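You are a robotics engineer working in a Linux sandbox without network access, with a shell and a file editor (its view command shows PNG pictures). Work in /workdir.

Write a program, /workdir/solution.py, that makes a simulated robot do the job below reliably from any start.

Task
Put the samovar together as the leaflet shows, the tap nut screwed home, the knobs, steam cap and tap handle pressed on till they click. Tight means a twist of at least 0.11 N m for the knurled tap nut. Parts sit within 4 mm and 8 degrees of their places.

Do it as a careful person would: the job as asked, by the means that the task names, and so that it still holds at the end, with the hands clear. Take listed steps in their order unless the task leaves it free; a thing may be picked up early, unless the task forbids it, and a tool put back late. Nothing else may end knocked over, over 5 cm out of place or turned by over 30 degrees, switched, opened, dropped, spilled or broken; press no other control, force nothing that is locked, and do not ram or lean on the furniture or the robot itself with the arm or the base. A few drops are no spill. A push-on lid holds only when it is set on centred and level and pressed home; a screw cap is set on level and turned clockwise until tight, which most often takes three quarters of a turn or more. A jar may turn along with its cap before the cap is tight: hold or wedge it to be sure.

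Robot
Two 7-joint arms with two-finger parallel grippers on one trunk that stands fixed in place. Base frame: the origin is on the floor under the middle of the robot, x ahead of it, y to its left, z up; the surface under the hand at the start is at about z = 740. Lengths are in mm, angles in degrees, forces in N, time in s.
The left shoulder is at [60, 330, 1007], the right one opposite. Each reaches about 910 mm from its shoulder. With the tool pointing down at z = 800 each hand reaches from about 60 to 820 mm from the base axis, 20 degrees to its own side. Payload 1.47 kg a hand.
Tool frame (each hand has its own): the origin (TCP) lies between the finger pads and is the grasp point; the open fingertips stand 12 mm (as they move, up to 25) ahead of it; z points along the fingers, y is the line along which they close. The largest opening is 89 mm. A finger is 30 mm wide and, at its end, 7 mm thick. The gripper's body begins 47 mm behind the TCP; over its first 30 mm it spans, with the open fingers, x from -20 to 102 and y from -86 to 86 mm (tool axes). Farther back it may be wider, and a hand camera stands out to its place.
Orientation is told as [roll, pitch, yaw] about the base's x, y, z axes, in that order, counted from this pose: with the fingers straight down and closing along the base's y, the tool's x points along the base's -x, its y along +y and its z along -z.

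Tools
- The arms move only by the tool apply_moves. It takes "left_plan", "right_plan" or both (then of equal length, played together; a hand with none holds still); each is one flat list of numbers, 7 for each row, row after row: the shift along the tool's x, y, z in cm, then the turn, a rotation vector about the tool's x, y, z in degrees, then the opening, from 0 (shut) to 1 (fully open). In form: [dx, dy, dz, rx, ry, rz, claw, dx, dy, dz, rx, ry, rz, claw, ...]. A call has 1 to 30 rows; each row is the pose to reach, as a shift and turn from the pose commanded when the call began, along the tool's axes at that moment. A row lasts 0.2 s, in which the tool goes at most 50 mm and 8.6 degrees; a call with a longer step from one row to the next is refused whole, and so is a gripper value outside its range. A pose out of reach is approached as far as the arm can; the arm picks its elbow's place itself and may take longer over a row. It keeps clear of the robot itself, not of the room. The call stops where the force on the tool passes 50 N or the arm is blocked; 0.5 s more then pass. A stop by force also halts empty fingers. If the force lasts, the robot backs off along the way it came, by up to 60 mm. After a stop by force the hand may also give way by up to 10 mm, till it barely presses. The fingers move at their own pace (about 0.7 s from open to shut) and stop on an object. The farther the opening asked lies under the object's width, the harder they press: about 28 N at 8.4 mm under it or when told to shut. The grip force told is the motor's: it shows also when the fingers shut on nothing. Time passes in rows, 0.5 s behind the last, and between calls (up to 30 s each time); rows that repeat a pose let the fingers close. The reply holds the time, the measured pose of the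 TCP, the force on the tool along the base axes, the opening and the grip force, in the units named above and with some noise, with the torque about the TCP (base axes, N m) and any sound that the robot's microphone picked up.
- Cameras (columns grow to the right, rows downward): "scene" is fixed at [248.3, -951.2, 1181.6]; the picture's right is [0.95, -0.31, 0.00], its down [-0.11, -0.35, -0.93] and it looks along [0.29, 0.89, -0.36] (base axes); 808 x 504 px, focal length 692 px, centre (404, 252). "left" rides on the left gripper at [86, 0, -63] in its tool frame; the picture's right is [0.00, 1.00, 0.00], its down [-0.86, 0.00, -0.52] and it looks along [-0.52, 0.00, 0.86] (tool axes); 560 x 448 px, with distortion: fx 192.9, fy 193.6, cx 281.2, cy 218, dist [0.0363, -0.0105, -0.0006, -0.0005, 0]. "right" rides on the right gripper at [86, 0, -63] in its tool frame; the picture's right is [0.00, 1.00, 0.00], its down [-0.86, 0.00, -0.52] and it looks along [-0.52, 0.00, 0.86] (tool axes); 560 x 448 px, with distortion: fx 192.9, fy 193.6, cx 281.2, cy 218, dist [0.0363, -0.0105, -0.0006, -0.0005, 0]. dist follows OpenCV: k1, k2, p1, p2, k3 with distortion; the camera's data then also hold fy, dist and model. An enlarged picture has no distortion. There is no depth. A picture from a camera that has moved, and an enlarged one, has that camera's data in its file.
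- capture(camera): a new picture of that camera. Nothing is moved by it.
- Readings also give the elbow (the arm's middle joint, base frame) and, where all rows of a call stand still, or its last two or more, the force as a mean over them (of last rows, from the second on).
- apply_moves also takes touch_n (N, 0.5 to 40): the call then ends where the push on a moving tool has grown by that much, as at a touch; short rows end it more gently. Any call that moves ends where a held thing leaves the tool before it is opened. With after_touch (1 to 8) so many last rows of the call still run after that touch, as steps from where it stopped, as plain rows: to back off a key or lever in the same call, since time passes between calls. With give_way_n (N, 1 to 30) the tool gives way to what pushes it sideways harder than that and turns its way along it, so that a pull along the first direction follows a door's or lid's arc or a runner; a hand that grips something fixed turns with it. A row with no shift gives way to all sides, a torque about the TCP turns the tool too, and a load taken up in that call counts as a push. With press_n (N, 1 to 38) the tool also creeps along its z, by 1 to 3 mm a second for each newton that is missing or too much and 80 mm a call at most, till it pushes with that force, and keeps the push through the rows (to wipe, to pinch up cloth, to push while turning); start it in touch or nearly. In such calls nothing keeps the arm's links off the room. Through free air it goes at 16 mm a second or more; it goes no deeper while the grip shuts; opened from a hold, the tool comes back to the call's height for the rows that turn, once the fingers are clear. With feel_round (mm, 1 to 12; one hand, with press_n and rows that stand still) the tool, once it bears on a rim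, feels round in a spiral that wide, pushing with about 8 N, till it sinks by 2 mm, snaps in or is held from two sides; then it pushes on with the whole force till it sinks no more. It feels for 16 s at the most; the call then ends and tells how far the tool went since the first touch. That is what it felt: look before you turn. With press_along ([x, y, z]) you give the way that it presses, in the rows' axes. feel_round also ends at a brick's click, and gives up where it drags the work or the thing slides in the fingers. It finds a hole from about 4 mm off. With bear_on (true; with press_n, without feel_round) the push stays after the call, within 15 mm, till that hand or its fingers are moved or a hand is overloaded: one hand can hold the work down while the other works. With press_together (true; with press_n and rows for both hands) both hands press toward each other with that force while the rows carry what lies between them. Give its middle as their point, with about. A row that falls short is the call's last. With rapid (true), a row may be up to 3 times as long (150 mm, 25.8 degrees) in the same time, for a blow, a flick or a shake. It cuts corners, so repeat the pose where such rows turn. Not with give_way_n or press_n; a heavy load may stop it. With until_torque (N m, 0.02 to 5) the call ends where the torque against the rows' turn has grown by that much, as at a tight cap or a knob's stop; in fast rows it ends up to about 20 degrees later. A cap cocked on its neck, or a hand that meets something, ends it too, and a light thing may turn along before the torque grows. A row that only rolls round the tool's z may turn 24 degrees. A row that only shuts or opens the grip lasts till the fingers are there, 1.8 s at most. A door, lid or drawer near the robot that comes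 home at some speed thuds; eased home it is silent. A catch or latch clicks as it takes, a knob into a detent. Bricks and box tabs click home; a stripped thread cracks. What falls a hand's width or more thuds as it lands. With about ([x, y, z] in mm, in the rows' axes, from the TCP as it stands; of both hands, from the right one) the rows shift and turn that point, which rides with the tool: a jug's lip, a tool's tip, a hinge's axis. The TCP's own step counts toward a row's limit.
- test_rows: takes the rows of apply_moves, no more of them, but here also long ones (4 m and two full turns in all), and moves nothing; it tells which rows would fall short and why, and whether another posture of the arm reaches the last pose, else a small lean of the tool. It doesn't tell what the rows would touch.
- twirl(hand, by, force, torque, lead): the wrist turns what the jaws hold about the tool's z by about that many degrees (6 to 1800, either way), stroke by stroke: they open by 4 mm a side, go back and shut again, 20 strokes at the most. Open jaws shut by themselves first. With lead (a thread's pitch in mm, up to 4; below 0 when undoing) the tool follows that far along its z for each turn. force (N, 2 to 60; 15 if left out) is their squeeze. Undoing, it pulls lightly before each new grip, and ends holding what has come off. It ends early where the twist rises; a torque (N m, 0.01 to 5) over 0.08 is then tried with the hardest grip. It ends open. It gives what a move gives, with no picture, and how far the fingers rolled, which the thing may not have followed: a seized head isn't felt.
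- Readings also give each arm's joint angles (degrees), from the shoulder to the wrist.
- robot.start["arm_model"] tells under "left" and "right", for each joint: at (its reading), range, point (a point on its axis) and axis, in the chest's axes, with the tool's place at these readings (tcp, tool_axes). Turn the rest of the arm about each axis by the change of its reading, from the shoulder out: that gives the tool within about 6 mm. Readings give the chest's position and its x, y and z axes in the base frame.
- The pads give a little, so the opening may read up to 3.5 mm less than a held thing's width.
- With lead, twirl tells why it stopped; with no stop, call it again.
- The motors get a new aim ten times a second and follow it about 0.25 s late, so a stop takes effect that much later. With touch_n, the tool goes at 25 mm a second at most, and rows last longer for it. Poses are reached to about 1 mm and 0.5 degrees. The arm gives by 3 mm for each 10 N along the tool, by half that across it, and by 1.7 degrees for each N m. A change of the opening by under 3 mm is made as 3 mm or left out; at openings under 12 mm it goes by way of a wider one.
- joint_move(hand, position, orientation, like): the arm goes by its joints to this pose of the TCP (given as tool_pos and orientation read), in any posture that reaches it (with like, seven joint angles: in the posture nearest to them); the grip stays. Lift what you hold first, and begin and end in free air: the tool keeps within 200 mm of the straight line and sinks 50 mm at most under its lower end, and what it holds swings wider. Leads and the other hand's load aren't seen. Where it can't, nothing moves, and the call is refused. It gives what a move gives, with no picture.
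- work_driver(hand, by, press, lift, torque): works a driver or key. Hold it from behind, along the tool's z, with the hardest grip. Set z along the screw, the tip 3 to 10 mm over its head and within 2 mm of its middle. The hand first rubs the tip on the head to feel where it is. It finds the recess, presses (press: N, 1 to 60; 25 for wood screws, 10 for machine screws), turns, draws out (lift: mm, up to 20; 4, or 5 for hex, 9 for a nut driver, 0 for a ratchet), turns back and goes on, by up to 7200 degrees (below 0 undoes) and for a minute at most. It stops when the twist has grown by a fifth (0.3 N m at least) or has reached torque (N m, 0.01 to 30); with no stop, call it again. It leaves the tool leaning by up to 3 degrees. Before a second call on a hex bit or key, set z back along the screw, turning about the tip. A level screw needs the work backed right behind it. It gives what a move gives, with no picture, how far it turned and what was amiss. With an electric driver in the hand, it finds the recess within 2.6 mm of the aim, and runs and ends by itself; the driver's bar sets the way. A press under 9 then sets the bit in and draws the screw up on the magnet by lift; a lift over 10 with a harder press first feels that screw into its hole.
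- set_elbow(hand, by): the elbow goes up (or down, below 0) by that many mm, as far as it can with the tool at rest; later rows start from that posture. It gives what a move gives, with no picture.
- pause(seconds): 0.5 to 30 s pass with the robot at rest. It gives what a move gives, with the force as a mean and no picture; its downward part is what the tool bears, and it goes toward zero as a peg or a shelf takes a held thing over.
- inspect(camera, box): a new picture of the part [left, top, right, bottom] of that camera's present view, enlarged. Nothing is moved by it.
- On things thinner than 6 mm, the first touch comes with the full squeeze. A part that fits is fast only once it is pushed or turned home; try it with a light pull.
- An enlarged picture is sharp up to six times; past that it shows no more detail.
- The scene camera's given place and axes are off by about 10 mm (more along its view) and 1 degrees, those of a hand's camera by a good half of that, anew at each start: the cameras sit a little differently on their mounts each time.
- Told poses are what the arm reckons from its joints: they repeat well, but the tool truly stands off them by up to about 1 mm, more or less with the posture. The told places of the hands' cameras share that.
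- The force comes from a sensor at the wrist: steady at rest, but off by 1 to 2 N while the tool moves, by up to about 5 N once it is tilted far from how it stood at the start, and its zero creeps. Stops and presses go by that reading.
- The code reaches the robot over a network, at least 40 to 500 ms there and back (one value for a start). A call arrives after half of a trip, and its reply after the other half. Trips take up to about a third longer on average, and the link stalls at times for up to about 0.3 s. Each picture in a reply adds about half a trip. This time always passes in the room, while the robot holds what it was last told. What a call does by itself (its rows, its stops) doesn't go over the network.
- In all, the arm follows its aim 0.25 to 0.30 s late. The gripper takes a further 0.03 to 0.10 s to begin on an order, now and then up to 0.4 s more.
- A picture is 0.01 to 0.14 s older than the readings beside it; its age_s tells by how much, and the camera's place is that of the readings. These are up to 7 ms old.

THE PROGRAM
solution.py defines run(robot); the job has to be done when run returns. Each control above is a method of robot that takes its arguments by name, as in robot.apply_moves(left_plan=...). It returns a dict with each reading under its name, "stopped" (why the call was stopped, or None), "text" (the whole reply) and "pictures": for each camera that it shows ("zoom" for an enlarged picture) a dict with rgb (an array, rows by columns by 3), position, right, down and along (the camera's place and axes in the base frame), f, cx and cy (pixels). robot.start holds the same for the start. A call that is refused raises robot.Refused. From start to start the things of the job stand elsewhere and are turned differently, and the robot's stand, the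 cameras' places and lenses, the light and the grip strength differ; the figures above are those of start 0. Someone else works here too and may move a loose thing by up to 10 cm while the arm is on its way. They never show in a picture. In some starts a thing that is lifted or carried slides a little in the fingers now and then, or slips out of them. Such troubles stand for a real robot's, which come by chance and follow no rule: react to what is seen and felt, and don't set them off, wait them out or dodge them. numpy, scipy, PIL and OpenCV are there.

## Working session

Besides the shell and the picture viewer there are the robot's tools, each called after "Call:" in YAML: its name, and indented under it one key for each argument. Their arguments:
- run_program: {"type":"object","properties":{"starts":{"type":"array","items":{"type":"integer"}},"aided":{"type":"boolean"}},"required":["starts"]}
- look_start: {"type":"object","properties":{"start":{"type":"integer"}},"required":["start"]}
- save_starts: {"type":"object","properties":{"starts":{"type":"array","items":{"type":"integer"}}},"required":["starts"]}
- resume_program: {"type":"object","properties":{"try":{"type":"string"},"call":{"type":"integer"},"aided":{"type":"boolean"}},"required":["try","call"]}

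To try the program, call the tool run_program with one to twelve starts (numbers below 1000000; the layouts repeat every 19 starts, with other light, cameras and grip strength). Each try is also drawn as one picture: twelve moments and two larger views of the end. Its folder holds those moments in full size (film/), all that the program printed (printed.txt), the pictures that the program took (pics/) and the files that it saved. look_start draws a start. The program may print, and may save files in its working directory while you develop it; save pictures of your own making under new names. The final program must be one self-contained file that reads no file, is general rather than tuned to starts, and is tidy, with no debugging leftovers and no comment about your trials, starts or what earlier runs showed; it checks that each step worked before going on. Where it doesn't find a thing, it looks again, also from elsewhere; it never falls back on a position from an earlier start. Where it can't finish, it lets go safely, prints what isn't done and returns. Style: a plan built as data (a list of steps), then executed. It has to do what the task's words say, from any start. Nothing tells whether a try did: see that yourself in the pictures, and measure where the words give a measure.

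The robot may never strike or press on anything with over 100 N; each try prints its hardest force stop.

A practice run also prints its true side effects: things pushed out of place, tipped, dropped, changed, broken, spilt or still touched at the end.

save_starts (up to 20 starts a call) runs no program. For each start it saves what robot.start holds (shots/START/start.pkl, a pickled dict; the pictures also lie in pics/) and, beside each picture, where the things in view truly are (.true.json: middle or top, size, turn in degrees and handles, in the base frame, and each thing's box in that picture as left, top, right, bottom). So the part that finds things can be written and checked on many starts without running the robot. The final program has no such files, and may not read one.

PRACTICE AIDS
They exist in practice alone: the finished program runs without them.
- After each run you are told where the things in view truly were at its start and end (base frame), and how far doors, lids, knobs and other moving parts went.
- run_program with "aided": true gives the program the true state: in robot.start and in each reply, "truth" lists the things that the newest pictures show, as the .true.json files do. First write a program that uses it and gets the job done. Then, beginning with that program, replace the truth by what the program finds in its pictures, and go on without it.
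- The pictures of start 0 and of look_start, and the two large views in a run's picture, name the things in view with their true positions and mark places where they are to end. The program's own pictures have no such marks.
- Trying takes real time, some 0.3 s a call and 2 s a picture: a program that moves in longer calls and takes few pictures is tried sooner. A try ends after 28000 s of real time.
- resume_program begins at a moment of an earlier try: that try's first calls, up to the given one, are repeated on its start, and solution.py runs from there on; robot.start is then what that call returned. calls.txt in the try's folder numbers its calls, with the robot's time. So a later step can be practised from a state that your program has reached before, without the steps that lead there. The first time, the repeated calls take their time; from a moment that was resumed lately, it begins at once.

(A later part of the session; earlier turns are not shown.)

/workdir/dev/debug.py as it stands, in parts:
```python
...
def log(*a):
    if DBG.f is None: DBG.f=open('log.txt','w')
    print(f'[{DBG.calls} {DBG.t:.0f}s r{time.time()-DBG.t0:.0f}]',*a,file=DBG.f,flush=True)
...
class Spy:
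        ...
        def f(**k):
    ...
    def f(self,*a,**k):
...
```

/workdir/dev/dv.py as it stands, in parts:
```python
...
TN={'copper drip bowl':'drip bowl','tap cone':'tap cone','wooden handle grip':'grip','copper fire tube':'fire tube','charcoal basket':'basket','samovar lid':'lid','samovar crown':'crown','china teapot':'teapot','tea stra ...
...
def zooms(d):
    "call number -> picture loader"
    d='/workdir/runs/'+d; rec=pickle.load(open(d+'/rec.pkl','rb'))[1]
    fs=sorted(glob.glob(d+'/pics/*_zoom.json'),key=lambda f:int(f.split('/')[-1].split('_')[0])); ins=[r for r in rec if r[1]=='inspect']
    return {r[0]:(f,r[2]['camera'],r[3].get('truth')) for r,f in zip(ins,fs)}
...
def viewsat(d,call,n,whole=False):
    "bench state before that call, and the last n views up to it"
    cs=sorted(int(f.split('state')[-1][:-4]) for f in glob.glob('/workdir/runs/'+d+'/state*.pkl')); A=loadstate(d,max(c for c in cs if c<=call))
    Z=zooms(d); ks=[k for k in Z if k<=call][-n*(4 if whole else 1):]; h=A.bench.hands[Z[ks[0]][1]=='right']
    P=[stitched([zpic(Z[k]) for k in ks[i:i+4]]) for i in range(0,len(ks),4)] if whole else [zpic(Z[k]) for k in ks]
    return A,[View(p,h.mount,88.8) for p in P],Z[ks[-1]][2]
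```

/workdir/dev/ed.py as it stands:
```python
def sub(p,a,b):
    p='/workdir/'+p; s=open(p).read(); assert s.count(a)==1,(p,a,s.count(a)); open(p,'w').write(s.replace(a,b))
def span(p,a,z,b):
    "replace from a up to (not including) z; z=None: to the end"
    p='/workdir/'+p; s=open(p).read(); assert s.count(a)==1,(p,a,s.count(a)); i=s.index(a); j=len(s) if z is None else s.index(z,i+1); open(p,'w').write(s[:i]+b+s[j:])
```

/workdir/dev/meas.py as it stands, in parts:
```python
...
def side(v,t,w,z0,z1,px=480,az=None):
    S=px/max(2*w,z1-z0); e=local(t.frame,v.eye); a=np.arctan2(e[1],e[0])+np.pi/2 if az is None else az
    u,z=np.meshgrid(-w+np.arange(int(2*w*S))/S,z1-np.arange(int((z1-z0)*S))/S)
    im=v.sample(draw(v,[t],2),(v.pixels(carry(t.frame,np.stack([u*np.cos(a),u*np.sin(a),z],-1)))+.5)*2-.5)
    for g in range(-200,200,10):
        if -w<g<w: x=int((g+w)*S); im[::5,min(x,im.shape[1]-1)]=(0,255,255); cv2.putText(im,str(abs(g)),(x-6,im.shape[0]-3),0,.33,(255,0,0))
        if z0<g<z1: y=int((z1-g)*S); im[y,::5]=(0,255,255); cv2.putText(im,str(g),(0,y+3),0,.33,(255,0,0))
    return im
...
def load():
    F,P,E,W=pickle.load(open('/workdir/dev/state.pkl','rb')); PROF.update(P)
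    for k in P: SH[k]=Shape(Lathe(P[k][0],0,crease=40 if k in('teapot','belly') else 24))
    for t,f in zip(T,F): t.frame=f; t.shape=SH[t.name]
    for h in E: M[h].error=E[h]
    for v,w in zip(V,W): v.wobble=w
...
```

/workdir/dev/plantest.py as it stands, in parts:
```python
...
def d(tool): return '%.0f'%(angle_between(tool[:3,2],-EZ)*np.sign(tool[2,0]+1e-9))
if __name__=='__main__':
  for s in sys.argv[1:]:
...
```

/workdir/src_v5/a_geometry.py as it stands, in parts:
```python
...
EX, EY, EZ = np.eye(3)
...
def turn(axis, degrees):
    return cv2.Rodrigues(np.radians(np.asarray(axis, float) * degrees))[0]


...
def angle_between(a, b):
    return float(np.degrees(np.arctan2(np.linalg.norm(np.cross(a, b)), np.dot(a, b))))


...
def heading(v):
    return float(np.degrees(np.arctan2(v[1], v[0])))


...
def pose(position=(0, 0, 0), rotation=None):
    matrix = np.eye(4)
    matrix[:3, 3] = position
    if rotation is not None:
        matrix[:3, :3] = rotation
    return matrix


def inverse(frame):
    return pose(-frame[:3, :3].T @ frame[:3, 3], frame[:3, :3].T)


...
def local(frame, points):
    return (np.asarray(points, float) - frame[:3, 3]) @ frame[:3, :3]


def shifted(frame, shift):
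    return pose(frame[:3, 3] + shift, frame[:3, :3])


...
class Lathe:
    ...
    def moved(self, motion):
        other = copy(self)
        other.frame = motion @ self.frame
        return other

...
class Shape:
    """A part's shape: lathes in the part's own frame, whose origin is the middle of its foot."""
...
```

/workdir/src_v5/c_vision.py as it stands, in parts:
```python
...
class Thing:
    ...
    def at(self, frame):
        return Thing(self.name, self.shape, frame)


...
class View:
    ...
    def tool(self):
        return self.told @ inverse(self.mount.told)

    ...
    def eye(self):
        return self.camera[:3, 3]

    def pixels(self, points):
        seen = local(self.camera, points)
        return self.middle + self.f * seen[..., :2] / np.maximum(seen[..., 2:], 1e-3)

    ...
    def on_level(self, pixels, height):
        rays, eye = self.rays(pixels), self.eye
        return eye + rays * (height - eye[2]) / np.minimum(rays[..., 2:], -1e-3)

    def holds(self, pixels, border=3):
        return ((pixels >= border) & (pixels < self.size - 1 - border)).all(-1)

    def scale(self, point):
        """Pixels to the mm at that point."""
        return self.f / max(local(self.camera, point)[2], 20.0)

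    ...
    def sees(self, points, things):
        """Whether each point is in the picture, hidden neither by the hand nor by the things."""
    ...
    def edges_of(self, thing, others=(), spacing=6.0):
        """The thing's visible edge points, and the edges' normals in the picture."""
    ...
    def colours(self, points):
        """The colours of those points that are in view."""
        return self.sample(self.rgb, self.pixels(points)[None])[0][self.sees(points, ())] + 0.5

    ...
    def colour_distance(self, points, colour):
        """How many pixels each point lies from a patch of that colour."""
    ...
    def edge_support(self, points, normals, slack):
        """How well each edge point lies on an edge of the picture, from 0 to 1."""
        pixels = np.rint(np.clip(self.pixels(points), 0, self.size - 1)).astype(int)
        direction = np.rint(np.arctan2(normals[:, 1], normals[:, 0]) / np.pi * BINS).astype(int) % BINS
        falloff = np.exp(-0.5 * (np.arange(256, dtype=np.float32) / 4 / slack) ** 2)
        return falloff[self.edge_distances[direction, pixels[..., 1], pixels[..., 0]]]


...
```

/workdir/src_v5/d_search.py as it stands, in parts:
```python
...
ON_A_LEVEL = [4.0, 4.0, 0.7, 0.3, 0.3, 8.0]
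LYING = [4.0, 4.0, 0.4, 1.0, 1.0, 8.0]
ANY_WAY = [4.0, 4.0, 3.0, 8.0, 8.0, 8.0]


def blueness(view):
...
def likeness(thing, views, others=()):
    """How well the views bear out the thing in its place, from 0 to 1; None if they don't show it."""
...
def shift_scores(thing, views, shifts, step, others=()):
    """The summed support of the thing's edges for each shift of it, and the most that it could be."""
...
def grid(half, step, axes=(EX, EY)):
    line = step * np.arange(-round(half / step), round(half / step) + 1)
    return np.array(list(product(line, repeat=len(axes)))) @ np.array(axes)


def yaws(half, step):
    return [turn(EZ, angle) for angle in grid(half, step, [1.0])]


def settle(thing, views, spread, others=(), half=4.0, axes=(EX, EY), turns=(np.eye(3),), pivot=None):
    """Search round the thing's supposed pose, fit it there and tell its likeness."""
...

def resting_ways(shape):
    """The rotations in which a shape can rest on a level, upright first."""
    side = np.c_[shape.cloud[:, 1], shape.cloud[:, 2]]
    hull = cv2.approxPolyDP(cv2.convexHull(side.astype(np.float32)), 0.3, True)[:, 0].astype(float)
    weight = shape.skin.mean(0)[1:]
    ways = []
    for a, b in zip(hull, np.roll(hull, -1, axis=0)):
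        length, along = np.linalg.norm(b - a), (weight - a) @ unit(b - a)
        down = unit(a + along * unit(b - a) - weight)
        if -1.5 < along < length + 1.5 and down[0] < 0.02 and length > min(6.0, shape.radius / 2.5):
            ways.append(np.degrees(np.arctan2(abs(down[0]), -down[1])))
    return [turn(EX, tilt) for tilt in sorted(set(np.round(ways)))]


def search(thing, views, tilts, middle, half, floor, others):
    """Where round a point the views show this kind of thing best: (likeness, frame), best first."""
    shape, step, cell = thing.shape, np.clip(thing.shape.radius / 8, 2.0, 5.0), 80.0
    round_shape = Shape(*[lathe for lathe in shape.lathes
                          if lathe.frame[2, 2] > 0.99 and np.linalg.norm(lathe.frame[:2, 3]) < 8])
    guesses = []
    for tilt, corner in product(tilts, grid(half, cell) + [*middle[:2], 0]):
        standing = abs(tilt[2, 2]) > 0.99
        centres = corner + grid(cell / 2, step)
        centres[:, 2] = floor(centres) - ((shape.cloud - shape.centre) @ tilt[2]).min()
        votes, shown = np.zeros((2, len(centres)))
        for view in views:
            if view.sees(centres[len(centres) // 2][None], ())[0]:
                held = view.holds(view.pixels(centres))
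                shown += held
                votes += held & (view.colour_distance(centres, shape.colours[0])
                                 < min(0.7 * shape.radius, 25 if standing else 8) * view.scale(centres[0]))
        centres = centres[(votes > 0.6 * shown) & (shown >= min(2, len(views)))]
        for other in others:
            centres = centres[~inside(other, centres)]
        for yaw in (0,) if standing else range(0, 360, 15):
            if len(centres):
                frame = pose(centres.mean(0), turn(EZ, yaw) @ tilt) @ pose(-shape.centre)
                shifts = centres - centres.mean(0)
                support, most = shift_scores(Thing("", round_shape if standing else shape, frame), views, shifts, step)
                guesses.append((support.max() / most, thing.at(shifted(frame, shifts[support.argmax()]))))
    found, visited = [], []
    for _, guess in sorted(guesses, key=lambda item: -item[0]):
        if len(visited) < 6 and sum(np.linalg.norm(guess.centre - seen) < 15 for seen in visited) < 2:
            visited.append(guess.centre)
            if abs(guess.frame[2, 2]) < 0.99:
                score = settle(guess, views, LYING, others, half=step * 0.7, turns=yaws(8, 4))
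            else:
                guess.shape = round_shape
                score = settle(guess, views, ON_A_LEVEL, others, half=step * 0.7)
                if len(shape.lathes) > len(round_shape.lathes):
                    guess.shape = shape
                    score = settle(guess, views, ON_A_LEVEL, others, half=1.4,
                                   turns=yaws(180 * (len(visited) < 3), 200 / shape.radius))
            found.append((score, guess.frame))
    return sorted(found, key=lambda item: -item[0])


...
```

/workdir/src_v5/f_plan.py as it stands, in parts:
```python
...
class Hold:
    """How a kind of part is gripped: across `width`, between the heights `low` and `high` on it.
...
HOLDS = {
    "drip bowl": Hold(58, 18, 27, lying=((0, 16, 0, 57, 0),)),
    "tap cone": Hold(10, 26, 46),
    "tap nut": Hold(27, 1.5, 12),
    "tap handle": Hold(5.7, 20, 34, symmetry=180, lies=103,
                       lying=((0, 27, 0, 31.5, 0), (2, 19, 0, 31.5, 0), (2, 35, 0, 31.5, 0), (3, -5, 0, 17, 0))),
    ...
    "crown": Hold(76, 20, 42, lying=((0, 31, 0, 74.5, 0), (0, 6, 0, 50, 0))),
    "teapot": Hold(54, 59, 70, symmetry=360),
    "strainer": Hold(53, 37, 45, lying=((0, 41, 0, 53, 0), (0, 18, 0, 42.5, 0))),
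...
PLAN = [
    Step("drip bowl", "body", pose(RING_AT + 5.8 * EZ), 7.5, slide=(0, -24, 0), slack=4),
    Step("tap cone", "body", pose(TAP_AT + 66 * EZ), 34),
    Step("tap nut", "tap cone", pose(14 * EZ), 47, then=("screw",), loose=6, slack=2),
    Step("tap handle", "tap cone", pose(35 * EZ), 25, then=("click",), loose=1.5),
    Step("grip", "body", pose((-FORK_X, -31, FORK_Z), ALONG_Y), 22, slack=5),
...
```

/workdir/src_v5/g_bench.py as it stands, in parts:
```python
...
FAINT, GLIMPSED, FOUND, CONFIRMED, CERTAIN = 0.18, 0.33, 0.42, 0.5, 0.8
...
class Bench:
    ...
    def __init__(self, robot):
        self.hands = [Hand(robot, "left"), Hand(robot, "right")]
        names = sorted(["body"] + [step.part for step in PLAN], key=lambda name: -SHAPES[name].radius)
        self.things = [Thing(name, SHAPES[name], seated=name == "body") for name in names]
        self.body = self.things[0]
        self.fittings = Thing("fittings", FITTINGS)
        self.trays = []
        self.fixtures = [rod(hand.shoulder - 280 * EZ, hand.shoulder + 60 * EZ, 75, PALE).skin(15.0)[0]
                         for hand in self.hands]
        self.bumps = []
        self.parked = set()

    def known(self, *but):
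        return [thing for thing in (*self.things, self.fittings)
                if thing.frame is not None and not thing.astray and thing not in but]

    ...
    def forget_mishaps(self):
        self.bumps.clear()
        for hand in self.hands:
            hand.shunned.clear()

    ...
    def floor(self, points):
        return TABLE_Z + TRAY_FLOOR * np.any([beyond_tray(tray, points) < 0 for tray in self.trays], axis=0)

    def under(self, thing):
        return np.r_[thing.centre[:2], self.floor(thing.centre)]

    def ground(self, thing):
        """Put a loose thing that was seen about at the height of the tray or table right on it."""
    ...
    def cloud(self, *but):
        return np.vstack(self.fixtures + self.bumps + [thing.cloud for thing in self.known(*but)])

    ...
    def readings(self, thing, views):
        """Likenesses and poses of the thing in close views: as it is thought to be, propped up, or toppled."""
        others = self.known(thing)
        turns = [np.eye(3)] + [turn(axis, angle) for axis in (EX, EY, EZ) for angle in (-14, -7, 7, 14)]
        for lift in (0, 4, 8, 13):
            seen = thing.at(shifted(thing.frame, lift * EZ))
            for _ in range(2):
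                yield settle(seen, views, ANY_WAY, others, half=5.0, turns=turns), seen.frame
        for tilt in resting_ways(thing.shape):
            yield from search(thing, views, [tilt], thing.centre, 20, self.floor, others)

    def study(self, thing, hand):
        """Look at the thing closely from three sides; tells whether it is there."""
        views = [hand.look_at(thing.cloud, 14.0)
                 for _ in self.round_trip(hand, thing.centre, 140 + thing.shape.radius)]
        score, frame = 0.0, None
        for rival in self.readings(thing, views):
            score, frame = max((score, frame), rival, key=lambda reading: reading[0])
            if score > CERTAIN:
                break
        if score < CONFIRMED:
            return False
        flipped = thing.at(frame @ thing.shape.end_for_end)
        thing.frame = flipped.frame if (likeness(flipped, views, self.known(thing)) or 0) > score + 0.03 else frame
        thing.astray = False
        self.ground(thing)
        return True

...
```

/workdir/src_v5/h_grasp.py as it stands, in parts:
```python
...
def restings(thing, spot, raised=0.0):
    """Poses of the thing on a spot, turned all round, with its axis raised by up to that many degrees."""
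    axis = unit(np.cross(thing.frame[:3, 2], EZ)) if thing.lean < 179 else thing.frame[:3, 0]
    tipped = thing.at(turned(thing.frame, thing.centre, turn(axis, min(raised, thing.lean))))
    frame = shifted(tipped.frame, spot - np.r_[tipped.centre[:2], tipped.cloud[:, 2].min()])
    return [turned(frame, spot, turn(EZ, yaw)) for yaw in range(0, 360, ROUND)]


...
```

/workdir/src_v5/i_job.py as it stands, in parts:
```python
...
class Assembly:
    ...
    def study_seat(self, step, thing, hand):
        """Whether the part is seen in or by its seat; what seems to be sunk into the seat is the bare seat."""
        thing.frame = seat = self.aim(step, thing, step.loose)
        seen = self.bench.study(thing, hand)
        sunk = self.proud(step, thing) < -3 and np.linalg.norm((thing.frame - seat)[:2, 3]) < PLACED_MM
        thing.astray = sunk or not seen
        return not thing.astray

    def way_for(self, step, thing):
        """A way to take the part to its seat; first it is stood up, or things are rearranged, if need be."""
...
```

```bash
cd /workdir && export OMP_NUM_THREADS=1 && cat > t.py <<'E'
exec(open('dev/dv.py').read())
for d in ('023_start131','023_start129','023_start119','023_start124','020_start99','020_start101'):
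    cs=sorted(int(f.split('state')[-1][:-4]) for f in glob.glob('/workdir/runs/'+d+'/state*.pkl'))
    print(d,' '.join('%.0e'%abs(np.linalg.det(pickle.load(open(f'runs/{d}/state{c}.pkl','rb'))['things'][0][0])-1) for c in cs))
E
python3 t.py; sed -n 1,100p src/a_geometry.py; cat src/e_hand.py
```

```text
023_start131 8e-16 6e-15 2e-13 5e-13 4e-12 3e-10 3e-08 2e-07 2e-07 2e-04 5e-04 2e-03 5e-03 1e-02 4e-02 2e-01 3e-01
023_start129 1e-16 4e-16 6e-15 4e-12 1e-09 8e-07 6e-04 5e-03 2e-02 2e-02 2e-02 2e-02 2e-02 2e-02 2e-02 2e-02 2e-02
023_start119 2e-16 9e-16 7e-15 2e-12 5e-11 4e-10 4e-09 1e-07 3e-07 1e-06 1e-06 6e-06 5e-05 5e-05 8e-04 8e-04 8e-04
023_start124 7e-16 5e-14 5e-13 1e-12 4e-12 4e-11 4e-10 3e-09 1e-08 9e-08 9e-08 8e-07 8e-07 8e-07 8e-07 2e-06 7e-06
020_start99 7e-16 1e-15 4e-15 1e-14 4e-14 1e-13 3e-13 1e-12 1e-12 1e-12 1e-12 1e-12 1e-12 1e-12 1e-12 1e-12 1e-12
020_start101 0e+00 0e+00 1e-16 3e-16 9e-16 2e-15 7e-15 2e-14 2e-14 2e-14 2e-14 2e-14 6e-14 6e-14 6e-14 6e-14 6e-14
"""Put the samovar together as the leaflet shows.

The parts are described as turned shapes.  Their edges are fitted to the hand cameras' pictures,
on the trays, in the fingers and on the samovar.  PLAN lists the leaflet's steps; each is picked,
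carried, seated and checked before the next begins.  Lengths are in mm, angles in degrees.
"""
from contextlib import suppress
from copy import copy
from dataclasses import dataclass, field
from itertools import product

import cv2
import numpy as np
from scipy.optimize import least_squares
from scipy.spatial import KDTree
from scipy.spatial.transform import Rotation

TABLE_Z = 740.0
TRAY_FLOOR = 4.0
FULL_OPENING = 88.8
EX, EY, EZ = np.eye(3)


# ---------------------------------------------------------------- poses

def unit(v):
    return v / np.maximum(np.linalg.norm(v, axis=-1, keepdims=True), 1e-9)


def turn(axis, degrees):
    return cv2.Rodrigues(np.radians(np.asarray(axis, float) * degrees))[0]


def rotvec(rotation):
    return Rotation.from_matrix(rotation).as_rotvec(degrees=True)


def angle_between(a, b):
    return float(np.degrees(np.arctan2(np.linalg.norm(np.cross(a, b)), np.dot(a, b))))


def swing(a, b):
    """The shortest rotation that takes direction a to direction b."""
    axis = np.cross(a, b)
    return turn(unit(axis) if np.linalg.norm(axis) > 1e-9 else EX, angle_between(a, b))


def heading(v):
    return float(np.degrees(np.arctan2(v[1], v[0])))


def wrapped(degrees):
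    return (degrees + 180.0) % 360.0 - 180.0


def pose(position=(0, 0, 0), rotation=None):
    matrix = np.eye(4)
    matrix[:3, 3] = position
    if rotation is not None:
        matrix[:3, :3] = rotation
    return matrix


def inverse(frame):
    return pose(-frame[:3, :3].T @ frame[:3, 3], frame[:3, :3].T)


def carry(frame, points):
    return np.asarray(points, float) @ frame[:3, :3].T + frame[:3, 3]


def local(frame, points):
    return (np.asarray(points, float) - frame[:3, 3]) @ frame[:3, :3]


def shifted(frame, shift):
    return pose(frame[:3, 3] + shift, frame[:3, :3])


def nudged(frame, step):
    """The frame shifted by step[:3] and turned about its own origin by the vector step[3:]."""
    return pose(frame[:3, 3] + step[:3], turn(step[3:], 1.0) @ frame[:3, :3])


def turned(frame, point, rotation):
    return pose(point, rotation) @ pose(-np.asarray(point)) @ frame


def difference(frame, origin):
    return np.r_[frame[:3, 3] - origin[:3, 3], rotvec(frame[:3, :3] @ origin[:3, :3].T)]


# ---------------------------------------------------------------- shapes

class Lathe:
    """A solid of revolution.  Its closed profile of (radius, height) runs up the outside."""

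    def __init__(self, profile, colour, at=(0, 0, 0), axis=EZ, crease=24.0, drawn=True):
        self.colour, self.crease, self.drawn = colour, crease, drawn
        self.frame = pose(at, swing(EZ, unit(np.asarray(axis, float))))
# ---------------------------------------------------------------- the hands

FINGERS_DOWN = np.diag([-1.0, 1.0, -1.0])
ROW_MM, ROW_DEGREES, MOST_ROWS = 42.0, 8.2, 26
WRIST_BACK, WRIST_OFFSET, WRIST_LIMIT = 247.0, 76.0, 165.0
ARM_SPAN, ARMS_APART = (165.0, 636.0), 185.0
ELBOW_UP = [0, -35, 0, 120, 0, 90, 0]


class Trouble(Exception):
    """Something did not go as planned."""


class Hand:
    def __init__(self, robot, side):
        self.robot, self.side = robot, side
        self.sign = 1 if side == "left" else -1
        self.reply = robot.start
        self.chest = np.array(robot.start["chest position"], float)
        self.shoulder, self.other_shoulder = (self.chest + robot.start["arm_model"][arm]["point"][0]
                                              for arm in ("left", "right")[::self.sign])
        self.lens = robot.start["pictures"][side]
        self.mount = Mount(inverse(self.tool) @ told_camera(self.lens), np.ones(3))
        self.opening = FULL_OPENING
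        self.held = self.hold = self.gap = self.source = None
        self.clicks = 0
        self.cramped, self.shunned = False, []

    def reading(self, name):
        return np.array(self.reply[f"{self.side}_{name}"], float)

    @property
    def tool(self):
        roll, pitch, yaw = self.reading("orientation")
        return pose(self.reading("tool_pos"), turn(EZ, yaw) @ turn(EY, pitch) @ turn(EX, roll) @ FINGERS_DOWN)

    @property
    def width(self):
        return float(self.reading("gripper_width"))

    @property
    def force(self):
        return self.reading("contact_force")

    @property
    def caught(self):
        """Whether more pulls on the hand than any part weighs."""
        return np.linalg.norm(self.force) > 8.5

    def twist(self, point):
        """The torque on the tool about the upright through that point."""
        return (self.reading("wrist_torque") + np.cross(self.tool[:3, 3] - point, self.force) / 1000)[2]

    def outward(self, tool):
        away = tool[:3, 3] - self.shoulder
        return unit(away - tool[:3, 2] * (away @ tool[:3, 2]))

    def wrist_angle(self, tool):
        """About where the last joint stands at that pose, counted about the tool's z."""
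        return -heading(self.outward(tool) @ tool[:3, :3])

    def wrist(self, tool):
        return tool[:3, 3] - WRIST_BACK * tool[:3, 2] - WRIST_OFFSET * self.outward(tool)

    def strain(self, tool):
        """0 for a pose that the arm takes with ease, rising to infinity out of its reach."""
        arm, angle = self.wrist(tool) - self.shoulder, abs(self.wrist_angle(tool))
        span = np.linalg.norm(arm)
        apart = np.linalg.norm((carry(tool, -WRIST_BACK * EZ) - [self.other_shoulder, self.chest])[:, :2], axis=1).min()
        room = min(min(span, 2 * np.linalg.norm(arm[:2])) - ARM_SPAN[0], 2 * (apart - ARMS_APART))
        if room < 0 or span > ARM_SPAN[1] or angle > WRIST_LIMIT:
            return np.inf
        straight = 40 - angle_between(tool[:3, 2], tool[:3, 3] - self.shoulder)
        missed = sum(np.abs(np.delete(difference(tool, aim), 2)).max() < 35 for aim in self.shunned)
        return (max(0, span - ARM_SPAN[1] + 25) / 10 + max(0, 55 - room) / 10
                + max(0, angle - 135) / 20 + max(0, straight) / 3 + 10 * missed)

    def least_height(self, tool):
        """How high the tool has to pass that place, for the wrist to keep away from the shoulder."""
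        arm = self.wrist(tool) - self.shoulder
        square = (ARM_SPAN[0] + 35) ** 2 - arm[:2] @ arm[:2]
        return tool[2, 3] - arm[2] + np.sqrt(square) if square > 0 else TABLE_Z

    def note(self, reply):
        self.reply = reply
        self.clicks += any(line.startswith("heard") and ("snap" in line or "click" in line)
                           for line in reply["text"].splitlines())
        self.follow_load()
        return reply["stopped"]

    def follow_load(self):
        if self.held:
            self.held.frame = self.tool @ self.hold
            if self.width < min(self.gap / 2, 5.0):
                lost, self.held = self.held, None
                lost.astray = True
                raise Trouble(f"the {lost.name} slipped out of the fingers")

    def rows(self, tools):
        back = inverse(self.tool)
        return [float(value) for tool in tools for value in (
            *(back @ tool)[:3, 3] / 10, *rotvec((back @ tool)[:3, :3]), self.opening / FULL_OPENING)]

    def play(self, tools, **options):
        return self.note(self.robot.apply_moves(**{f"{self.side}_plan": self.rows(tools)}, **options))

    def move(self, *waypoints, rest=2, pace=1.0, **options):
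        """Go through the waypoints in straight lines; tells why the move was stopped, if it was."""
        tools, last = [], self.tool
        for waypoint in waypoints:
            step = difference(waypoint, last)
            count = int(max(np.linalg.norm(step[:3]) / ROW_MM, np.linalg.norm(step[3:]) / ROW_DEGREES) / pace) + 1
            tools += [nudged(last, step * (k + 1) / count) for k in range(count)]
            last = waypoint
        while tools:
            turned = [np.linalg.norm(difference(tool, self.tool)[3:]) > 165 for tool in tools[:MOST_ROWS]]
            count = turned.index(True) if any(turned) else len(turned)
            batch, tools = tools[:count], tools[count:]
            stopped = self.play(batch + batch[-1:] * (0 if tools else rest), **options)
            if stopped:
                return stopped
            if tools:
                tools.insert(0, batch[-1])
        return None

    def go(self, *waypoints, near=3.0, **options):
        """A move through free air, which has to end that near to its aim.  A light touch counts if felt twice."""
        for again, way in enumerate((waypoints, waypoints[-1:])):
            stopped = self.move(*way, **options)
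            if stopped and (again or "touch_n" not in options):
                self.shunned.append(waypoints[-1])
                raise Trouble(f"the {self.side} hand was {stopped}")
            if np.abs(difference(self.tool, way[-1])).max() < near:
                return
        self.cramped = True
        self.shunned.append(waypoints[-1])
        raise Trouble(f"the {self.side} hand fell short of its aim")

    @property
    def wound_up(self):
        return self.cramped or abs(self.reading("joint angles")[0]) > 120

    def unwind(self):
        """Lift the hand high, if need be away from the trunk, and take the arm to an easy posture by its joints."""
        rest, self.cramped = self.shoulder + [290, self.sign * 130, 110], False
        for way in (EZ, EZ + self.sign * EY, EZ + EX, EZ):
            self.move(shifted(self.tool, (rest[2] - self.tool[2, 3]) * way), pace=0.4)
        if self.tool[2, 3] > rest[2] - 50:
            self.note(self.robot.joint_move(hand=self.side, position=rest.tolist(), like=ELBOW_UP,
                                            orientation=[0, 0, heading(self.shoulder - rest)]))

    def creep(self, height, force):
        """Go slowly up, or down if the height is negative, till the hand or its load meets that force."""
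        return self.move(shifted(self.tool, height * EZ), touch_n=force, pace=0.1, rest=0)

    def rise(self, height):
        self.move(shifted(self.tool, height * EZ), pace=0.4, rest=1)

    def open_to(self, opening):
        self.opening = float(np.clip(opening, 0, FULL_OPENING))
        self.play([self.tool])

    def way_to(self, goal):
        """Poses from here to the goal, with the wrist turning the way that its range allows."""
        start = self.tool
        joint = -self.sign * self.reading("joint angles")[6]
        now = joint + wrapped(self.wrist_angle(start) - joint)
        lean = rotvec(swing(start[:3, 2], goal[:3, 2]))
        roll = heading(goal[:3, 0] @ turn(lean, 1.0) @ start[:3, :3])
        roll += 360 * round((self.wrist_angle(goal) - now - roll) / 360)
        shift = goal[:3, 3] - start[:3, 3]
        count = int(max(np.linalg.norm(shift[:2]) / 30, np.hypot(roll, np.linalg.norm(lean)) / (ROW_DEGREES - 0.2))) + 1
        return [pose(start[:3, 3] + s * shift, turn(lean, s) @ start[:3, :3] @ turn(EZ, s * roll))
                for s in np.linspace(0, 1, count + 1)]

    def picture(self, box):
        return self.robot.inspect(camera=self.side, box=[int(round(v)) for v in box])["pictures"]["zoom"]

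    def look_round(self):
        """The camera's whole view ahead of the fingers, twice enlarged."""
        boxes = [(x, y, x + 288, y + 230) for x, y in product((0, 272), (0, 120))]
        return View(stitched([self.picture(box) for box in boxes]), self.mount, self.width)

    def look_at(self, points, margin=8.0):
        """An enlarged view that holds the points."""
        seen = local(self.tool @ self.mount.told @ self.mount.error, points)
        seen[:, 2] = np.maximum(seen[:, 2], 30)
        size = np.array(self.lens["rgb"].shape[1::-1])
        pixels = np.clip([self.lens["cx"], self.lens["cy"]] + self.lens["f"] * seen[:, :2] / seen[:, 2:], 0, size)
        extent = np.ptp(pixels, axis=0) + 2 * margin * self.lens["f"] / seen[:, 2].mean()
        half = size / 2 * np.clip((extent / size).max(), 1 / 6, 1)
        middle = np.clip((pixels.min(0) + pixels.max(0)) / 2, half, size - half)
        return View(self.picture([*(middle - half), *(middle + half)]), self.mount, self.width)

    def viewpoint(self, point, distance, wrist, pitch=10.0, aside=0.0):
        """The pose from which the camera looks down on a point, with the wrist about at that angle."""
        rotation = turn(EZ, heading(point - self.shoulder) + 180 - wrist) @ turn(EY, pitch) @ FINGERS_DOWN
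        eye = point - rotation @ (distance * unit(np.array([-0.35, 0, 1])) + aside * EY)
        best, inward = pose(eye - rotation @ self.mount.told[:3, 3], rotation), unit((self.shoulder - point) * [1, 1, 0])
        pull = min(range(-200, 400, 20), key=lambda pull: self.strain(shifted(best, pull * inward)) + abs(pull) / 25)
        return shifted(best, pull * inward)
```

```bash
cd /workdir && export OMP_NUM_THREADS=1 && cat dev/ed.py && cat > t.py <<'E'
exec(open('dev/ed.py').read())
sub('src/a_geometry.py','''def inverse(frame):
    return pose(-frame[:3, :3].T @ frame[:3, 3], frame[:3, :3].T)


''','')
sub('src/a_geometry.py','from scipy.optimize','from numpy.linalg import inv as inverse\nfrom scipy.optimize')
span('src/d_search.py','def resting_ways','    side = ','''def resting_ways(shape):
    """The rotations in which a shape can rest on a level or, if it is flat, propped up; upright first."""
''')
sub('src/d_search.py','    ways = []\n','    ways = list(PROPPED) if shape.height < shape.radius / 2 else []\n')
sub('src/d_search.py','ANY_WAY = [4.0, 4.0, 3.0, 8.0, 8.0, 8.0]\n','ANY_WAY = [4.0, 4.0, 3.0, 8.0, 8.0, 8.0]\nPROPPED = (11, 22, 33)\n')
s=open('src/d_search.py').read()
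i=s.index('def search(')
s=s[:i]+'''def search(thing, views, tilts, middle, half, floor, others):
    """Where round a point the views show this kind of thing best: (likeness, frame), best first.

    What is round about the thing is looked for first, and then how it is spun about its axis.
    """
    shape, step, cell = thing.shape, np.clip(thing.shape.radius / 8, 2.0, 5.0), 80.0
    coaxial = [lathe for lathe in shape.lathes if lathe.frame[2, 2] > 0.99 and np.linalg.norm(lathe.frame[:2, 3]) < 8]
    round_shape = Shape(*coaxial) if len(coaxial) < len(shape.lathes) else shape
    guesses = []
    for tilt, corner in product(tilts, grid(half, cell) + [*middle[:2], 0]):
        standing = abs(tilt[2, 2]) > 0.99
        sought = shape if thing.name == "tap handle" and not standing else round_shape
        centres = corner + grid(cell / 2, step)
        centres[:, 2] = floor(centres) - ((shape.cloud - shape.centre) @ tilt[2]).min()
        votes, shown = np.zeros((2, len(centres)))
        for view in views:
            if view.sees(centres[len(centres) // 2][None], ())[0]:
                held = view.holds(view.pixels(centres))
                shown += held
                votes += held & (view.colour_distance(centres, shape.colours[0])
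                                 < min(0.7 * shape.radius, 25 if standing or shape.radius > 60 else 8)
                                 * view.scale(centres[0]))
        centres = centres[(votes > 0.6 * shown) & (shown >= min(2, len(views)))]
        for other in others:
            centres = centres[~inside(other, centres)]
        for yaw in (0,) if standing else range(0, 360, 15):
            if len(centres):
                frame = pose(centres.mean(0), turn(EZ, yaw) @ tilt) @ pose(-shape.centre)
                shifts = centres - centres.mean(0)
                support, most = shift_scores(Thing(thing.name, sought, frame), views, shifts, step)
                guesses.append((support.max() / most, Thing(thing.name, sought, shifted(frame, shifts[support.argmax()]))))
    found, visited = [], []
    for _, guess in sorted(guesses, key=lambda item: -item[0]):
        if len(visited) < 6 and sum(np.linalg.norm(guess.centre - seen) < 15 for seen in visited) < 2:
            visited.append(guess.centre)
            standing = abs(guess.frame[2, 2]) > 0.99
            spread = ON_A_LEVEL if standing else LYING if guess.shape is shape else ANY_WAY
            score = settle(guess, views, spread, others, half=step * 0.7, turns=yaws(0 if standing else 8, 4))
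            if guess.shape is not shape:
                guess.shape = shape
                spins = yaws(180 * (len(visited) < 3), 200 / shape.radius, guess.frame[:3, 2])
                score = settle(guess, views, spread, others, half=1.4, turns=spins)
            found.append((score, guess.frame))
    return sorted(found, key=lambda item: -item[0])


def inside(thing, points):
    """Whether the points lie within the thing's main lathe, its hollows included."""
    own, (radius, height) = local(thing.frame, points), thing.shape.lathes[0].start.T
    widest = np.where(height < own[:, 2:] + 10, radius, 0).max(axis=1, initial=0)
    return (np.hypot(own[:, 0], own[:, 1]) < widest + 2) & (own[:, 2] > -3) & (own[:, 2] < thing.shape.height + 5)


def shows_through(thing, views, others):
    """How well the views bear out those edges of other things that the thing would hide, from 0 to 1."""
    support = [np.zeros(10)]
    for view, other in product(views, others):
        if np.linalg.norm(other.centre - thing.centre) < other.shape.radius + thing.shape.radius:
            points, normals, _ = view.edges_of(other, others)
            hidden = ~view.sees(points, [thing])
            support.append(view.edge_support(points[hidden], normals[hidden], max(1.1, 0.5 * view.scale(thing.centre))))
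    return float(np.concatenate(support).mean())


'''
open('src/d_search.py','w').write(s)
sub('src/d_search.py','''def yaws(half, step):
    return [turn(EZ, angle)''','''def yaws(half, step, axis=EZ):
    return [turn(axis, angle)''')
E
python3 t.py; cat > t.py <<'E'
exec(open('dev/dv.py').read())
import re
for d,name in [('123','lid'),('131','lid'),('122','lid'),('114','lid'),('121','lid'),('117','lid'),('119','teapot')]:
    d='023_start'+d; L=open(f'runs/{d}/log.txt').read().split('TEST drop '+name)[1].splitlines()
    cs=sorted({int(re.match(r'\[(\d+)',l)[1]) for l in L if 'search '+name+' [' in l})
    Z=zooms(d); n=0
    for c in cs:
        if not all(c-k in Z for k in range(4)): continue
        A,V,T=viewsat(d,c,3,True); b=A.bench; t=next(t for t in b.things if t.name==name); q=[q for q in T if TN.get(q['name'])==name]
        mid=np.mean([v.on_level(v.middle,740) for v in V],0)
        if not q or np.linalg.norm(mid-q[0]['centre'])>250: continue
        t0=time.time(); F=search(t,V,resting_ways(t.shape),mid,240,b.floor,b.known(t)); x=t.at(F[0][1])
        print(d,c,np.round([f[0] for f in F],2),x.centre-q[0]['centre'],round(x.lean),q[0]['tilt'],round(heading(x.frame[:3,0])),q[0]['yaw'],'%.0fs'%(time.time()-t0),flush=True); n+=1
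        if n==2: break
E
timeout 560 python3 t.py
```

```text
def sub(p,a,b):
    p='/workdir/'+p; s=open(p).read(); assert s.count(a)==1,(p,a,s.count(a)); open(p,'w').write(s.replace(a,b))
def span(p,a,z,b):
    "replace from a up to (not including) z; z=None: to the end"
    p='/workdir/'+p; s=open(p).read(); assert s.count(a)==1,(p,a,s.count(a)); i=s.index(a); j=len(s) if z is None else s.index(z,i+1); open(p,'w').write(s[:i]+b+s[j:])
023_start123 504 [0.82 0.82 0.31 0.3  0.29 0.22] [-0.49 -0.42  0.36] 22 22 -108 -108.0 28s
023_start123 607 [0.81 0.81 0.3  0.29 0.24 0.22] [-0.45 -0.47  0.46] 22 22 -108 -108.0 28s
023_start131 566 [0.77 0.77 0.24 0.21 0.18 0.15] [ 0.84 -0.7   0.16] 21 21 -49 -49.0 32s
023_start131 604 [0.8  0.8  0.33 0.28 0.24 0.2 ] [ 0.71 -0.38  0.99] 21 21 -49 -49.0 29s
023_start122 364 [0.71 0.52 0.31 0.31 0.28 0.16] [ 0.86 -0.07  0.19] 25 25 119 -155.0 35s
023_start122 404 [0.73 0.73 0.46 0.38 0.22 0.2 ] [ 0.84 -0.08  1.01] 25 25 -155 -155.0 31s
023_start114 570 [0.78 0.78 0.27 0.25 0.22 0.21] [-0.53 -0.01 -0.79] 24 25 -117 -117.0 29s
023_start114 585 [0.71 0.71 0.32 0.31 0.28 0.2 ] [-0.35 -0.11 -0.08] 25 25 -117 -117.0 32s
023_start121 769 [0.77 0.77 0.3  0.28 0.24 0.21] [0.96 0.76 0.  ] 25 26 -83 -83.0 31s
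023_start121 784 [0.29 0.25 0.24 0.23 0.23 0.1 ] [ -7.95 -19.07 -24.65] 180 26 0 -83.0 35s
023_start117 498 [0.77 0.37 0.36 0.35 0.35 0.3 ] [-0.22 -0.03 -0.74] 179 178 -1 139.0 37s
023_start117 570 [0.87 0.48 0.38 0.38 0.37 0.37] [-0.19 -0.41 -0.46] 180 178 1 139.0 33s
023_start119 1410 [0.49 0.48 0.21 0.21 0.19 0.16] [0.11 1.21 0.65] 118 117 -170 -173.0 46s
023_start119 1468 [0.5  0.48 0.24 0.18 0.16 0.15] [0.59 1.04 1.47] 118 117 -64 -173.0 44s
```

```bash
cd /workdir && export OMP_NUM_THREADS=1 && cat > t.py <<'E'
exec(open('dev/ed.py').read())
p='src/g_bench.py'
span(p,'        if score < CONFIRMED:\n','        thing.astray = False\n        self.ground','''        others = self.known(thing)
        if score < CONFIRMED or score < CERTAIN and shows_through(thing.at(frame), views, others) > score:
            return False
        flipped = thing.at(frame @ thing.shape.end_for_end)
        thing.frame = flipped.frame if (likeness(flipped, views, others) or 0) > score + 0.03 else frame
        if HOLDS[thing.name].symmetry == 360:
            settle(thing, views, ANY_WAY, others, half=0.7, turns=yaws(180, 1.5, thing.frame[:3, 2]))
''')
sub(p,'        thing.astray = False\n        self.ground','        thing.astray, self.doubtful = False, []\n        self.ground')
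sub(p,'        self.bumps = []\n','        self.bumps, self.doubtful = [], []\n')
sub(p,'        self.bumps.clear()\n','        self.bumps, self.doubtful = [], []\n')
sub(p,'self.fixtures + self.bumps + [','self.fixtures + self.bumps + self.doubtful + [')
sub('src/i_job.py','''        thing.astray = sunk or not seen
''','''        thing.astray = sunk or not seen
        self.bench.doubtful = [thing.at(seat).cloud] if thing.astray else []
''')
sub('src/f_plan.py','Hold(54, 59, 70, symmetry=360)','Hold(54, 59, 70, symmetry=360, lying=((0, 70, 0, 54, 0), (0, 74, 0, 54, 0)))')
E
python3 t.py; cat dev/fallen.py; cat > t.py <<'E'
exec(open('dev/dv.py').read())
import re
# shows_through on all studies of run 023
for d in sys.argv[1:]:
    d='023_start'+d; best={}
    for l in open(f'runs/{d}/log.txt'):
        m=re.match(r'\[(\d+).*see readings (\D+) ([\d.]+) moved.* at \[(.*?)\] lean ([\d.]+) err (.*)',l)
        if m and float(m[3])>max(.5,best.get(int(m[1]),(0,0))[1]): best[int(m[1])]=(m[2],float(m[3]),np.array(m[4].split(),float),float(m[5]),m[6])
    for c,(n,s,at,lean,err) in best.items():
        if lean>5: continue
        A,V,T=viewsat(d,c,3); b=A.bench; t=min((t for t in b.things if t.name==n and t.frame is not None),key=lambda t:t.seated*1e3+np.linalg.norm(t.centre-at),default=None)
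        if t is None: continue
        x=t.at(pose(at,np.eye(3))); print(d,c,n,s,round(shows_through(x,V,b.known(t)),2),re.sub(' +|array','',err)[:30],flush=True)
E
timeout 500 python3 t.py 124 119 117 125 126 114
```

```text
# offline: can each fallen part be stood up?  fallen.py run_dir seed names
exec(open('/workdir/dev/dv.py').read())
rng=np.random.default_rng(int(sys.argv[2]))
def d(tool): return '%.0f'%(angle_between(tool[:3,2],-EZ)*np.sign(tool[2,0]+1e-9))
class Done(Exception): pass
for n in sys.argv[3].split(','):
    ways=resting_ways(SHAPES[n]); leans=np.array([angle_between(r[:,2],EZ) for r in ways])
    for w,l in zip(ways[1:],leans[1:]):
        A=loadstate(sys.argv[1]); b=A.bench; t=next(t for t in b.things if t.name==n); st=next(s for s in PLAN if s.part==n); out=[]; t0=time.time()
        sp=b.free_spots(t,b.body.centre)[:6]; t.frame=pose(t.centre,w); t.frame=restings(t,sp[rng.integers(len(sp))])[rng.integers(24)]
        def pick(tr): tr.hand.held=tr.thing; out.append(f'{tr.thing.name if tr.thing is not t else ""}{tr.hand.side[0]}{tr.cost:.0f}({d(tr.source@tr.grasp)},{d(tr.goal@tr.grasp)})w{tr.width:.0f}')
        def put(hand,goal):
            u=hand.held; u.frame=goal; hand.held=None; k=np.abs(leans-u.lean).argmin()
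            if u is t:
                if k==0: raise Done
                u.frame=pose(u.centre,turn(EZ,heading(goal[:3,2])+90)@ways[k])@pose(-u.shape.centre); u.frame=restings(u,b.under(u))[0]; out.append('>%.0f'%u.lean)
        A.pick,A.put_down=pick,put; b.study=lambda *a:True; A.seat_of=lambda s:b.body.frame@pose(160*EZ)
        try: A.way_for(st,t); out.append('direct')
        except Done: out.append('up')
        except Trouble as e: out.append('FAIL')
        print(n,round(l),'%.0fs'%(time.time()-t0),*out,flush=True)
023_start124 238 tap handle 0.89 0.0 (([1.36,-1.53,-1.12]),0,149.0)
023_start124 367 basket 0.89 0.0 (([1.25,-1.96,0.93]),0,-89.0)
023_start124 426 lid 0.74 0.0 (([0.81,0.,0.22]),0,83.0)
023_start124 505 knob 0.93 0.0 (([0.65,-0.99,1.24]),0,-90.0)
023_start124 584 knob 0.54 0.0 (([-1.06,-1.53,-4.33]),77,-97.
023_start124 614 knob 0.96 0.0 (([1.29,-0.16,-0.96]),0,-61.0)
023_start124 777 strainer 0.8 0.0 (([1.14,-0.02,1.32]),0,-145.0)
023_start124 822 teapot lid 0.61 0.62 (([50.11,286.95,279.89]),0,-84
023_start119 173 fire tube 0.51 0.07 (([-0.71,-0.57,-0.92]),0,-81.0
023_start119 325 tap nut 0.82 0.0 (([-0.37,-0.09,0.18]),0,80.0)
023_start119 519 knob 0.66 0.0 (([-1.78,1.48,-1.14]),0,-15.0)
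023_start119 649 tap handle 0.9 0.0 (([-0.97,0.44,-1.22]),0,51.0)
023_start119 750 fire tube 0.71 0.15 (([-1.,-1.02,-2.92]),0,-82.0)
023_start119 808 basket 0.89 0.0 (([-1.36,-0.21,-1.15]),0,89.0)
023_start119 937 knob 0.68 0.0 (([0.18,-0.7,3.68]),0,-13.0)
023_start119 1052 knob 0.97 0.0 (([-1.15,-0.67,-0.5]),0,-67.0)
023_start119 1103 knob 0.71 0.0 (([-2.3,-0.45,-0.87]),0,-50.0)
023_start119 1244 knob 0.72 0.0 (([-1.47,-0.59,-1.42]),0,-145.
023_start117 123 tap cone 0.89 0.0 (([0.41,-1.15,1.45]),0,130.0)
023_start117 292 tap handle 0.78 0.0 (([-0.02,-0.81,1.]),0,55.0)
023_start117 425 fire tube 0.88 0.29 (([0.08,0.08,-0.3]),0,59.0)
023_start117 726 crown 0.78 0.0 (([0.29,-0.2,-0.05]),0,42.0)
023_start117 795 teapot 0.7 0.0 (([0.54,0.58,0.27]),0,179.0)
023_start125 258 tap handle 0.74 0.0 (([1.2,0.54,-0.23]),0,-116.0)
023_start125 464 lid 0.82 0.0 (([-0.07,-0.22,0.42]),0,-88.0)
023_start126 192 tap nut 0.87 0.27 (([0.9,-0.07,-0.]),0,113.0)
023_start126 244 tap nut 0.87 0.1 (([1.35,-0.74,2.08]),0,131.0)
023_start126 366 tap handle 0.79 0.0 (([1.41,0.01,0.63]),0,99.0)
023_start126 435 tap handle 0.9 0.0 (([0.62,0.29,-1.83]),0,175.0)
023_start126 469 tap handle 0.88 0.0 (([0.59,0.18,-0.91]),0,176.0)
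023_start126 511 tap handle 0.91 0.0 (([0.68,0.1,-0.78]),0,175.0)
023_start126 553 tap handle 0.89 0.0 (([0.72,0.14,-0.43]),0,175.0)
023_start126 595 tap handle 0.92 0.0 (([0.27,0.09,-0.89]),0,175.0)
023_start126 637 tap handle 0.91 0.0 (([0.4,0.26,-1.03]),0,174.0)
023_start126 756 fire tube 0.8 0.06 (([0.31,-0.4,0.13]),0,114.0)
023_start126 1026 lid 0.82 0.0 (([0.11,-0.31,0.32]),0,-87.0)
023_start114 104 drip bowl 0.77 0.0 (([1.,0.45,1.93]),0,-85.0)
023_start114 337 tap handle 0.9 0.0 (([0.08,1.53,-0.87]),0,62.0)
```

```bash
cd /workdir && export OMP_NUM_THREADS=1 && sed -i 's/shows_through(thing.at(frame), views, others) > score:/shows_through(thing.at(frame), views, others) > FOUND:/' src/g_bench.py && cat > dev/recover.py <<'E'
# offline planner on a recorded fall: recover.py run:call:name:whole ...
exec(open('/workdir/dev/dv.py').read())
def d(tool): return '%.0f'%(angle_between(tool[:3,2],-EZ)*np.sign(tool[2,0]+1e-9))
def load(arg):
    r,c,n,w=arg.split(':'); r=r if '_' in r else '023_start'+r; c=int(c); A,V,T=viewsat(r,c,3,w=='1'); b=A.bench
    t=next(t for t in b.things if t.name==n and not t.seated); q=[q for q in T if TN.get(q['name'])==n][0]
    t.frame=search(t,V,resting_ways(t.shape),np.array(q['centre']),20,b.floor,b.known(t))[0][1]; t.astray=False; b.ground(t)
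    return A,b,t,V,q
if __name__=='__main__':
  for arg in sys.argv[1:]:
    A,b,t,V,q=load(arg); ways=resting_ways(t.shape); leans=np.array([angle_between(r[:,2],EZ) for r in ways]); out=[]; t0=time.time(); l0=t.lean
    def pick(tr): tr.hand.held=tr.thing; out.append(f'{tr.thing.name if tr.thing is not t else ""}{tr.hand.side[0]}{tr.cost:.0f}({d(tr.source@tr.grasp)},{d(tr.goal@tr.grasp)})w{tr.width:.0f}')
    def put(hand,goal):
        u=hand.held; u.frame=goal; hand.held=None; out.append('>%.0f'%u.lean)
        if u.lean<35: u.frame=restings(u,b.under(u),35)[0]
    A.pick,A.put_down=pick,put; b.study=lambda *a:True
    try: pick(A.way_for(next(s for s in PLAN if s.part==t.name),t))
    except Trouble as e: out.append('FAIL')
    print(arg,round(l0),q['centre'],'%.0fs'%(time.time()-t0),*out,flush=True)
E
for s in 119 129; do grep -E "search tap nut|readings tap nut" runs/023_start$s/log.txt | head -3 | cut -c1-140; done; (timeout 500 python3 dev/recover.py 123:504:lid:1 131:604:lid:1 122:404:lid:1 114:570:lid:1 121:769:lid:1 & timeout 500 python3 dev/recover.py 119:1410:teapot:1; wait)
```

```text
[46 66s r180]   search tap nut [0.84 0.84 0.33 0.33] [ 294.51 -345.64  740.84] lean 0 (array([-0.49,  0.36, -3.16]), 0, 76.0)
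[121 247s r603]   see readings tap nut 0.27 moved [-3.45 -0.65  1.55  0.48  0.88  0.  ] at [340.83 108.95 827.55] lean 1.0 err (array([ 38.9
[121 247s r604]   see readings tap nut 0.25 moved [-0.12 -0.32 -0.49 -0.87  1.16  0.02] at [340.7  108.63 827.06] lean 2.1 err (array([ 38.9
[46 58s r166]   search tap nut [0.81 0.45 0.44 0.29] [ 310.64 -350.69  740.27] lean 0 (array([ 0.65, -1.69, -3.73]), 0, -5.0)
[123 236s r596]   see readings tap nut 0.28 moved [-3.53 -1.01 -1.23 -2.4   2.13 -0.01] at [341.64  -2.73 824.77] lean 3.2 err (array([-74.1
[123 236s r596]   see readings tap nut 0.25 moved [-0.12 -0.49 -0.82 -2.15  1.12 14.  ] at [341.52  -3.22 823.95] lean 5.6 err (array([-74.2
123:504:lid:1 22 [393.0, 344.0, 780.0] 0s l5(12,-10)w52
119:1410:teapot:1 117 [288.0, 494.0, 783.0] 1s l4(-35,60)w54 >22 l1(0,-0)w54
131:604:lid:1 21 [442.0, 291.0, 780.0] 0s l3(-21,0)w52
122:404:lid:1 25 [425.0, 131.0, 779.0] 54s r11(-28,-10)w52
114:570:lid:1 24 [460.0, 279.0, 783.0] 0s l3(-24,-0)w52
121:769:lid:1 25 [439.0, 216.0, 784.0] 0s l3(-25,0)w52
```

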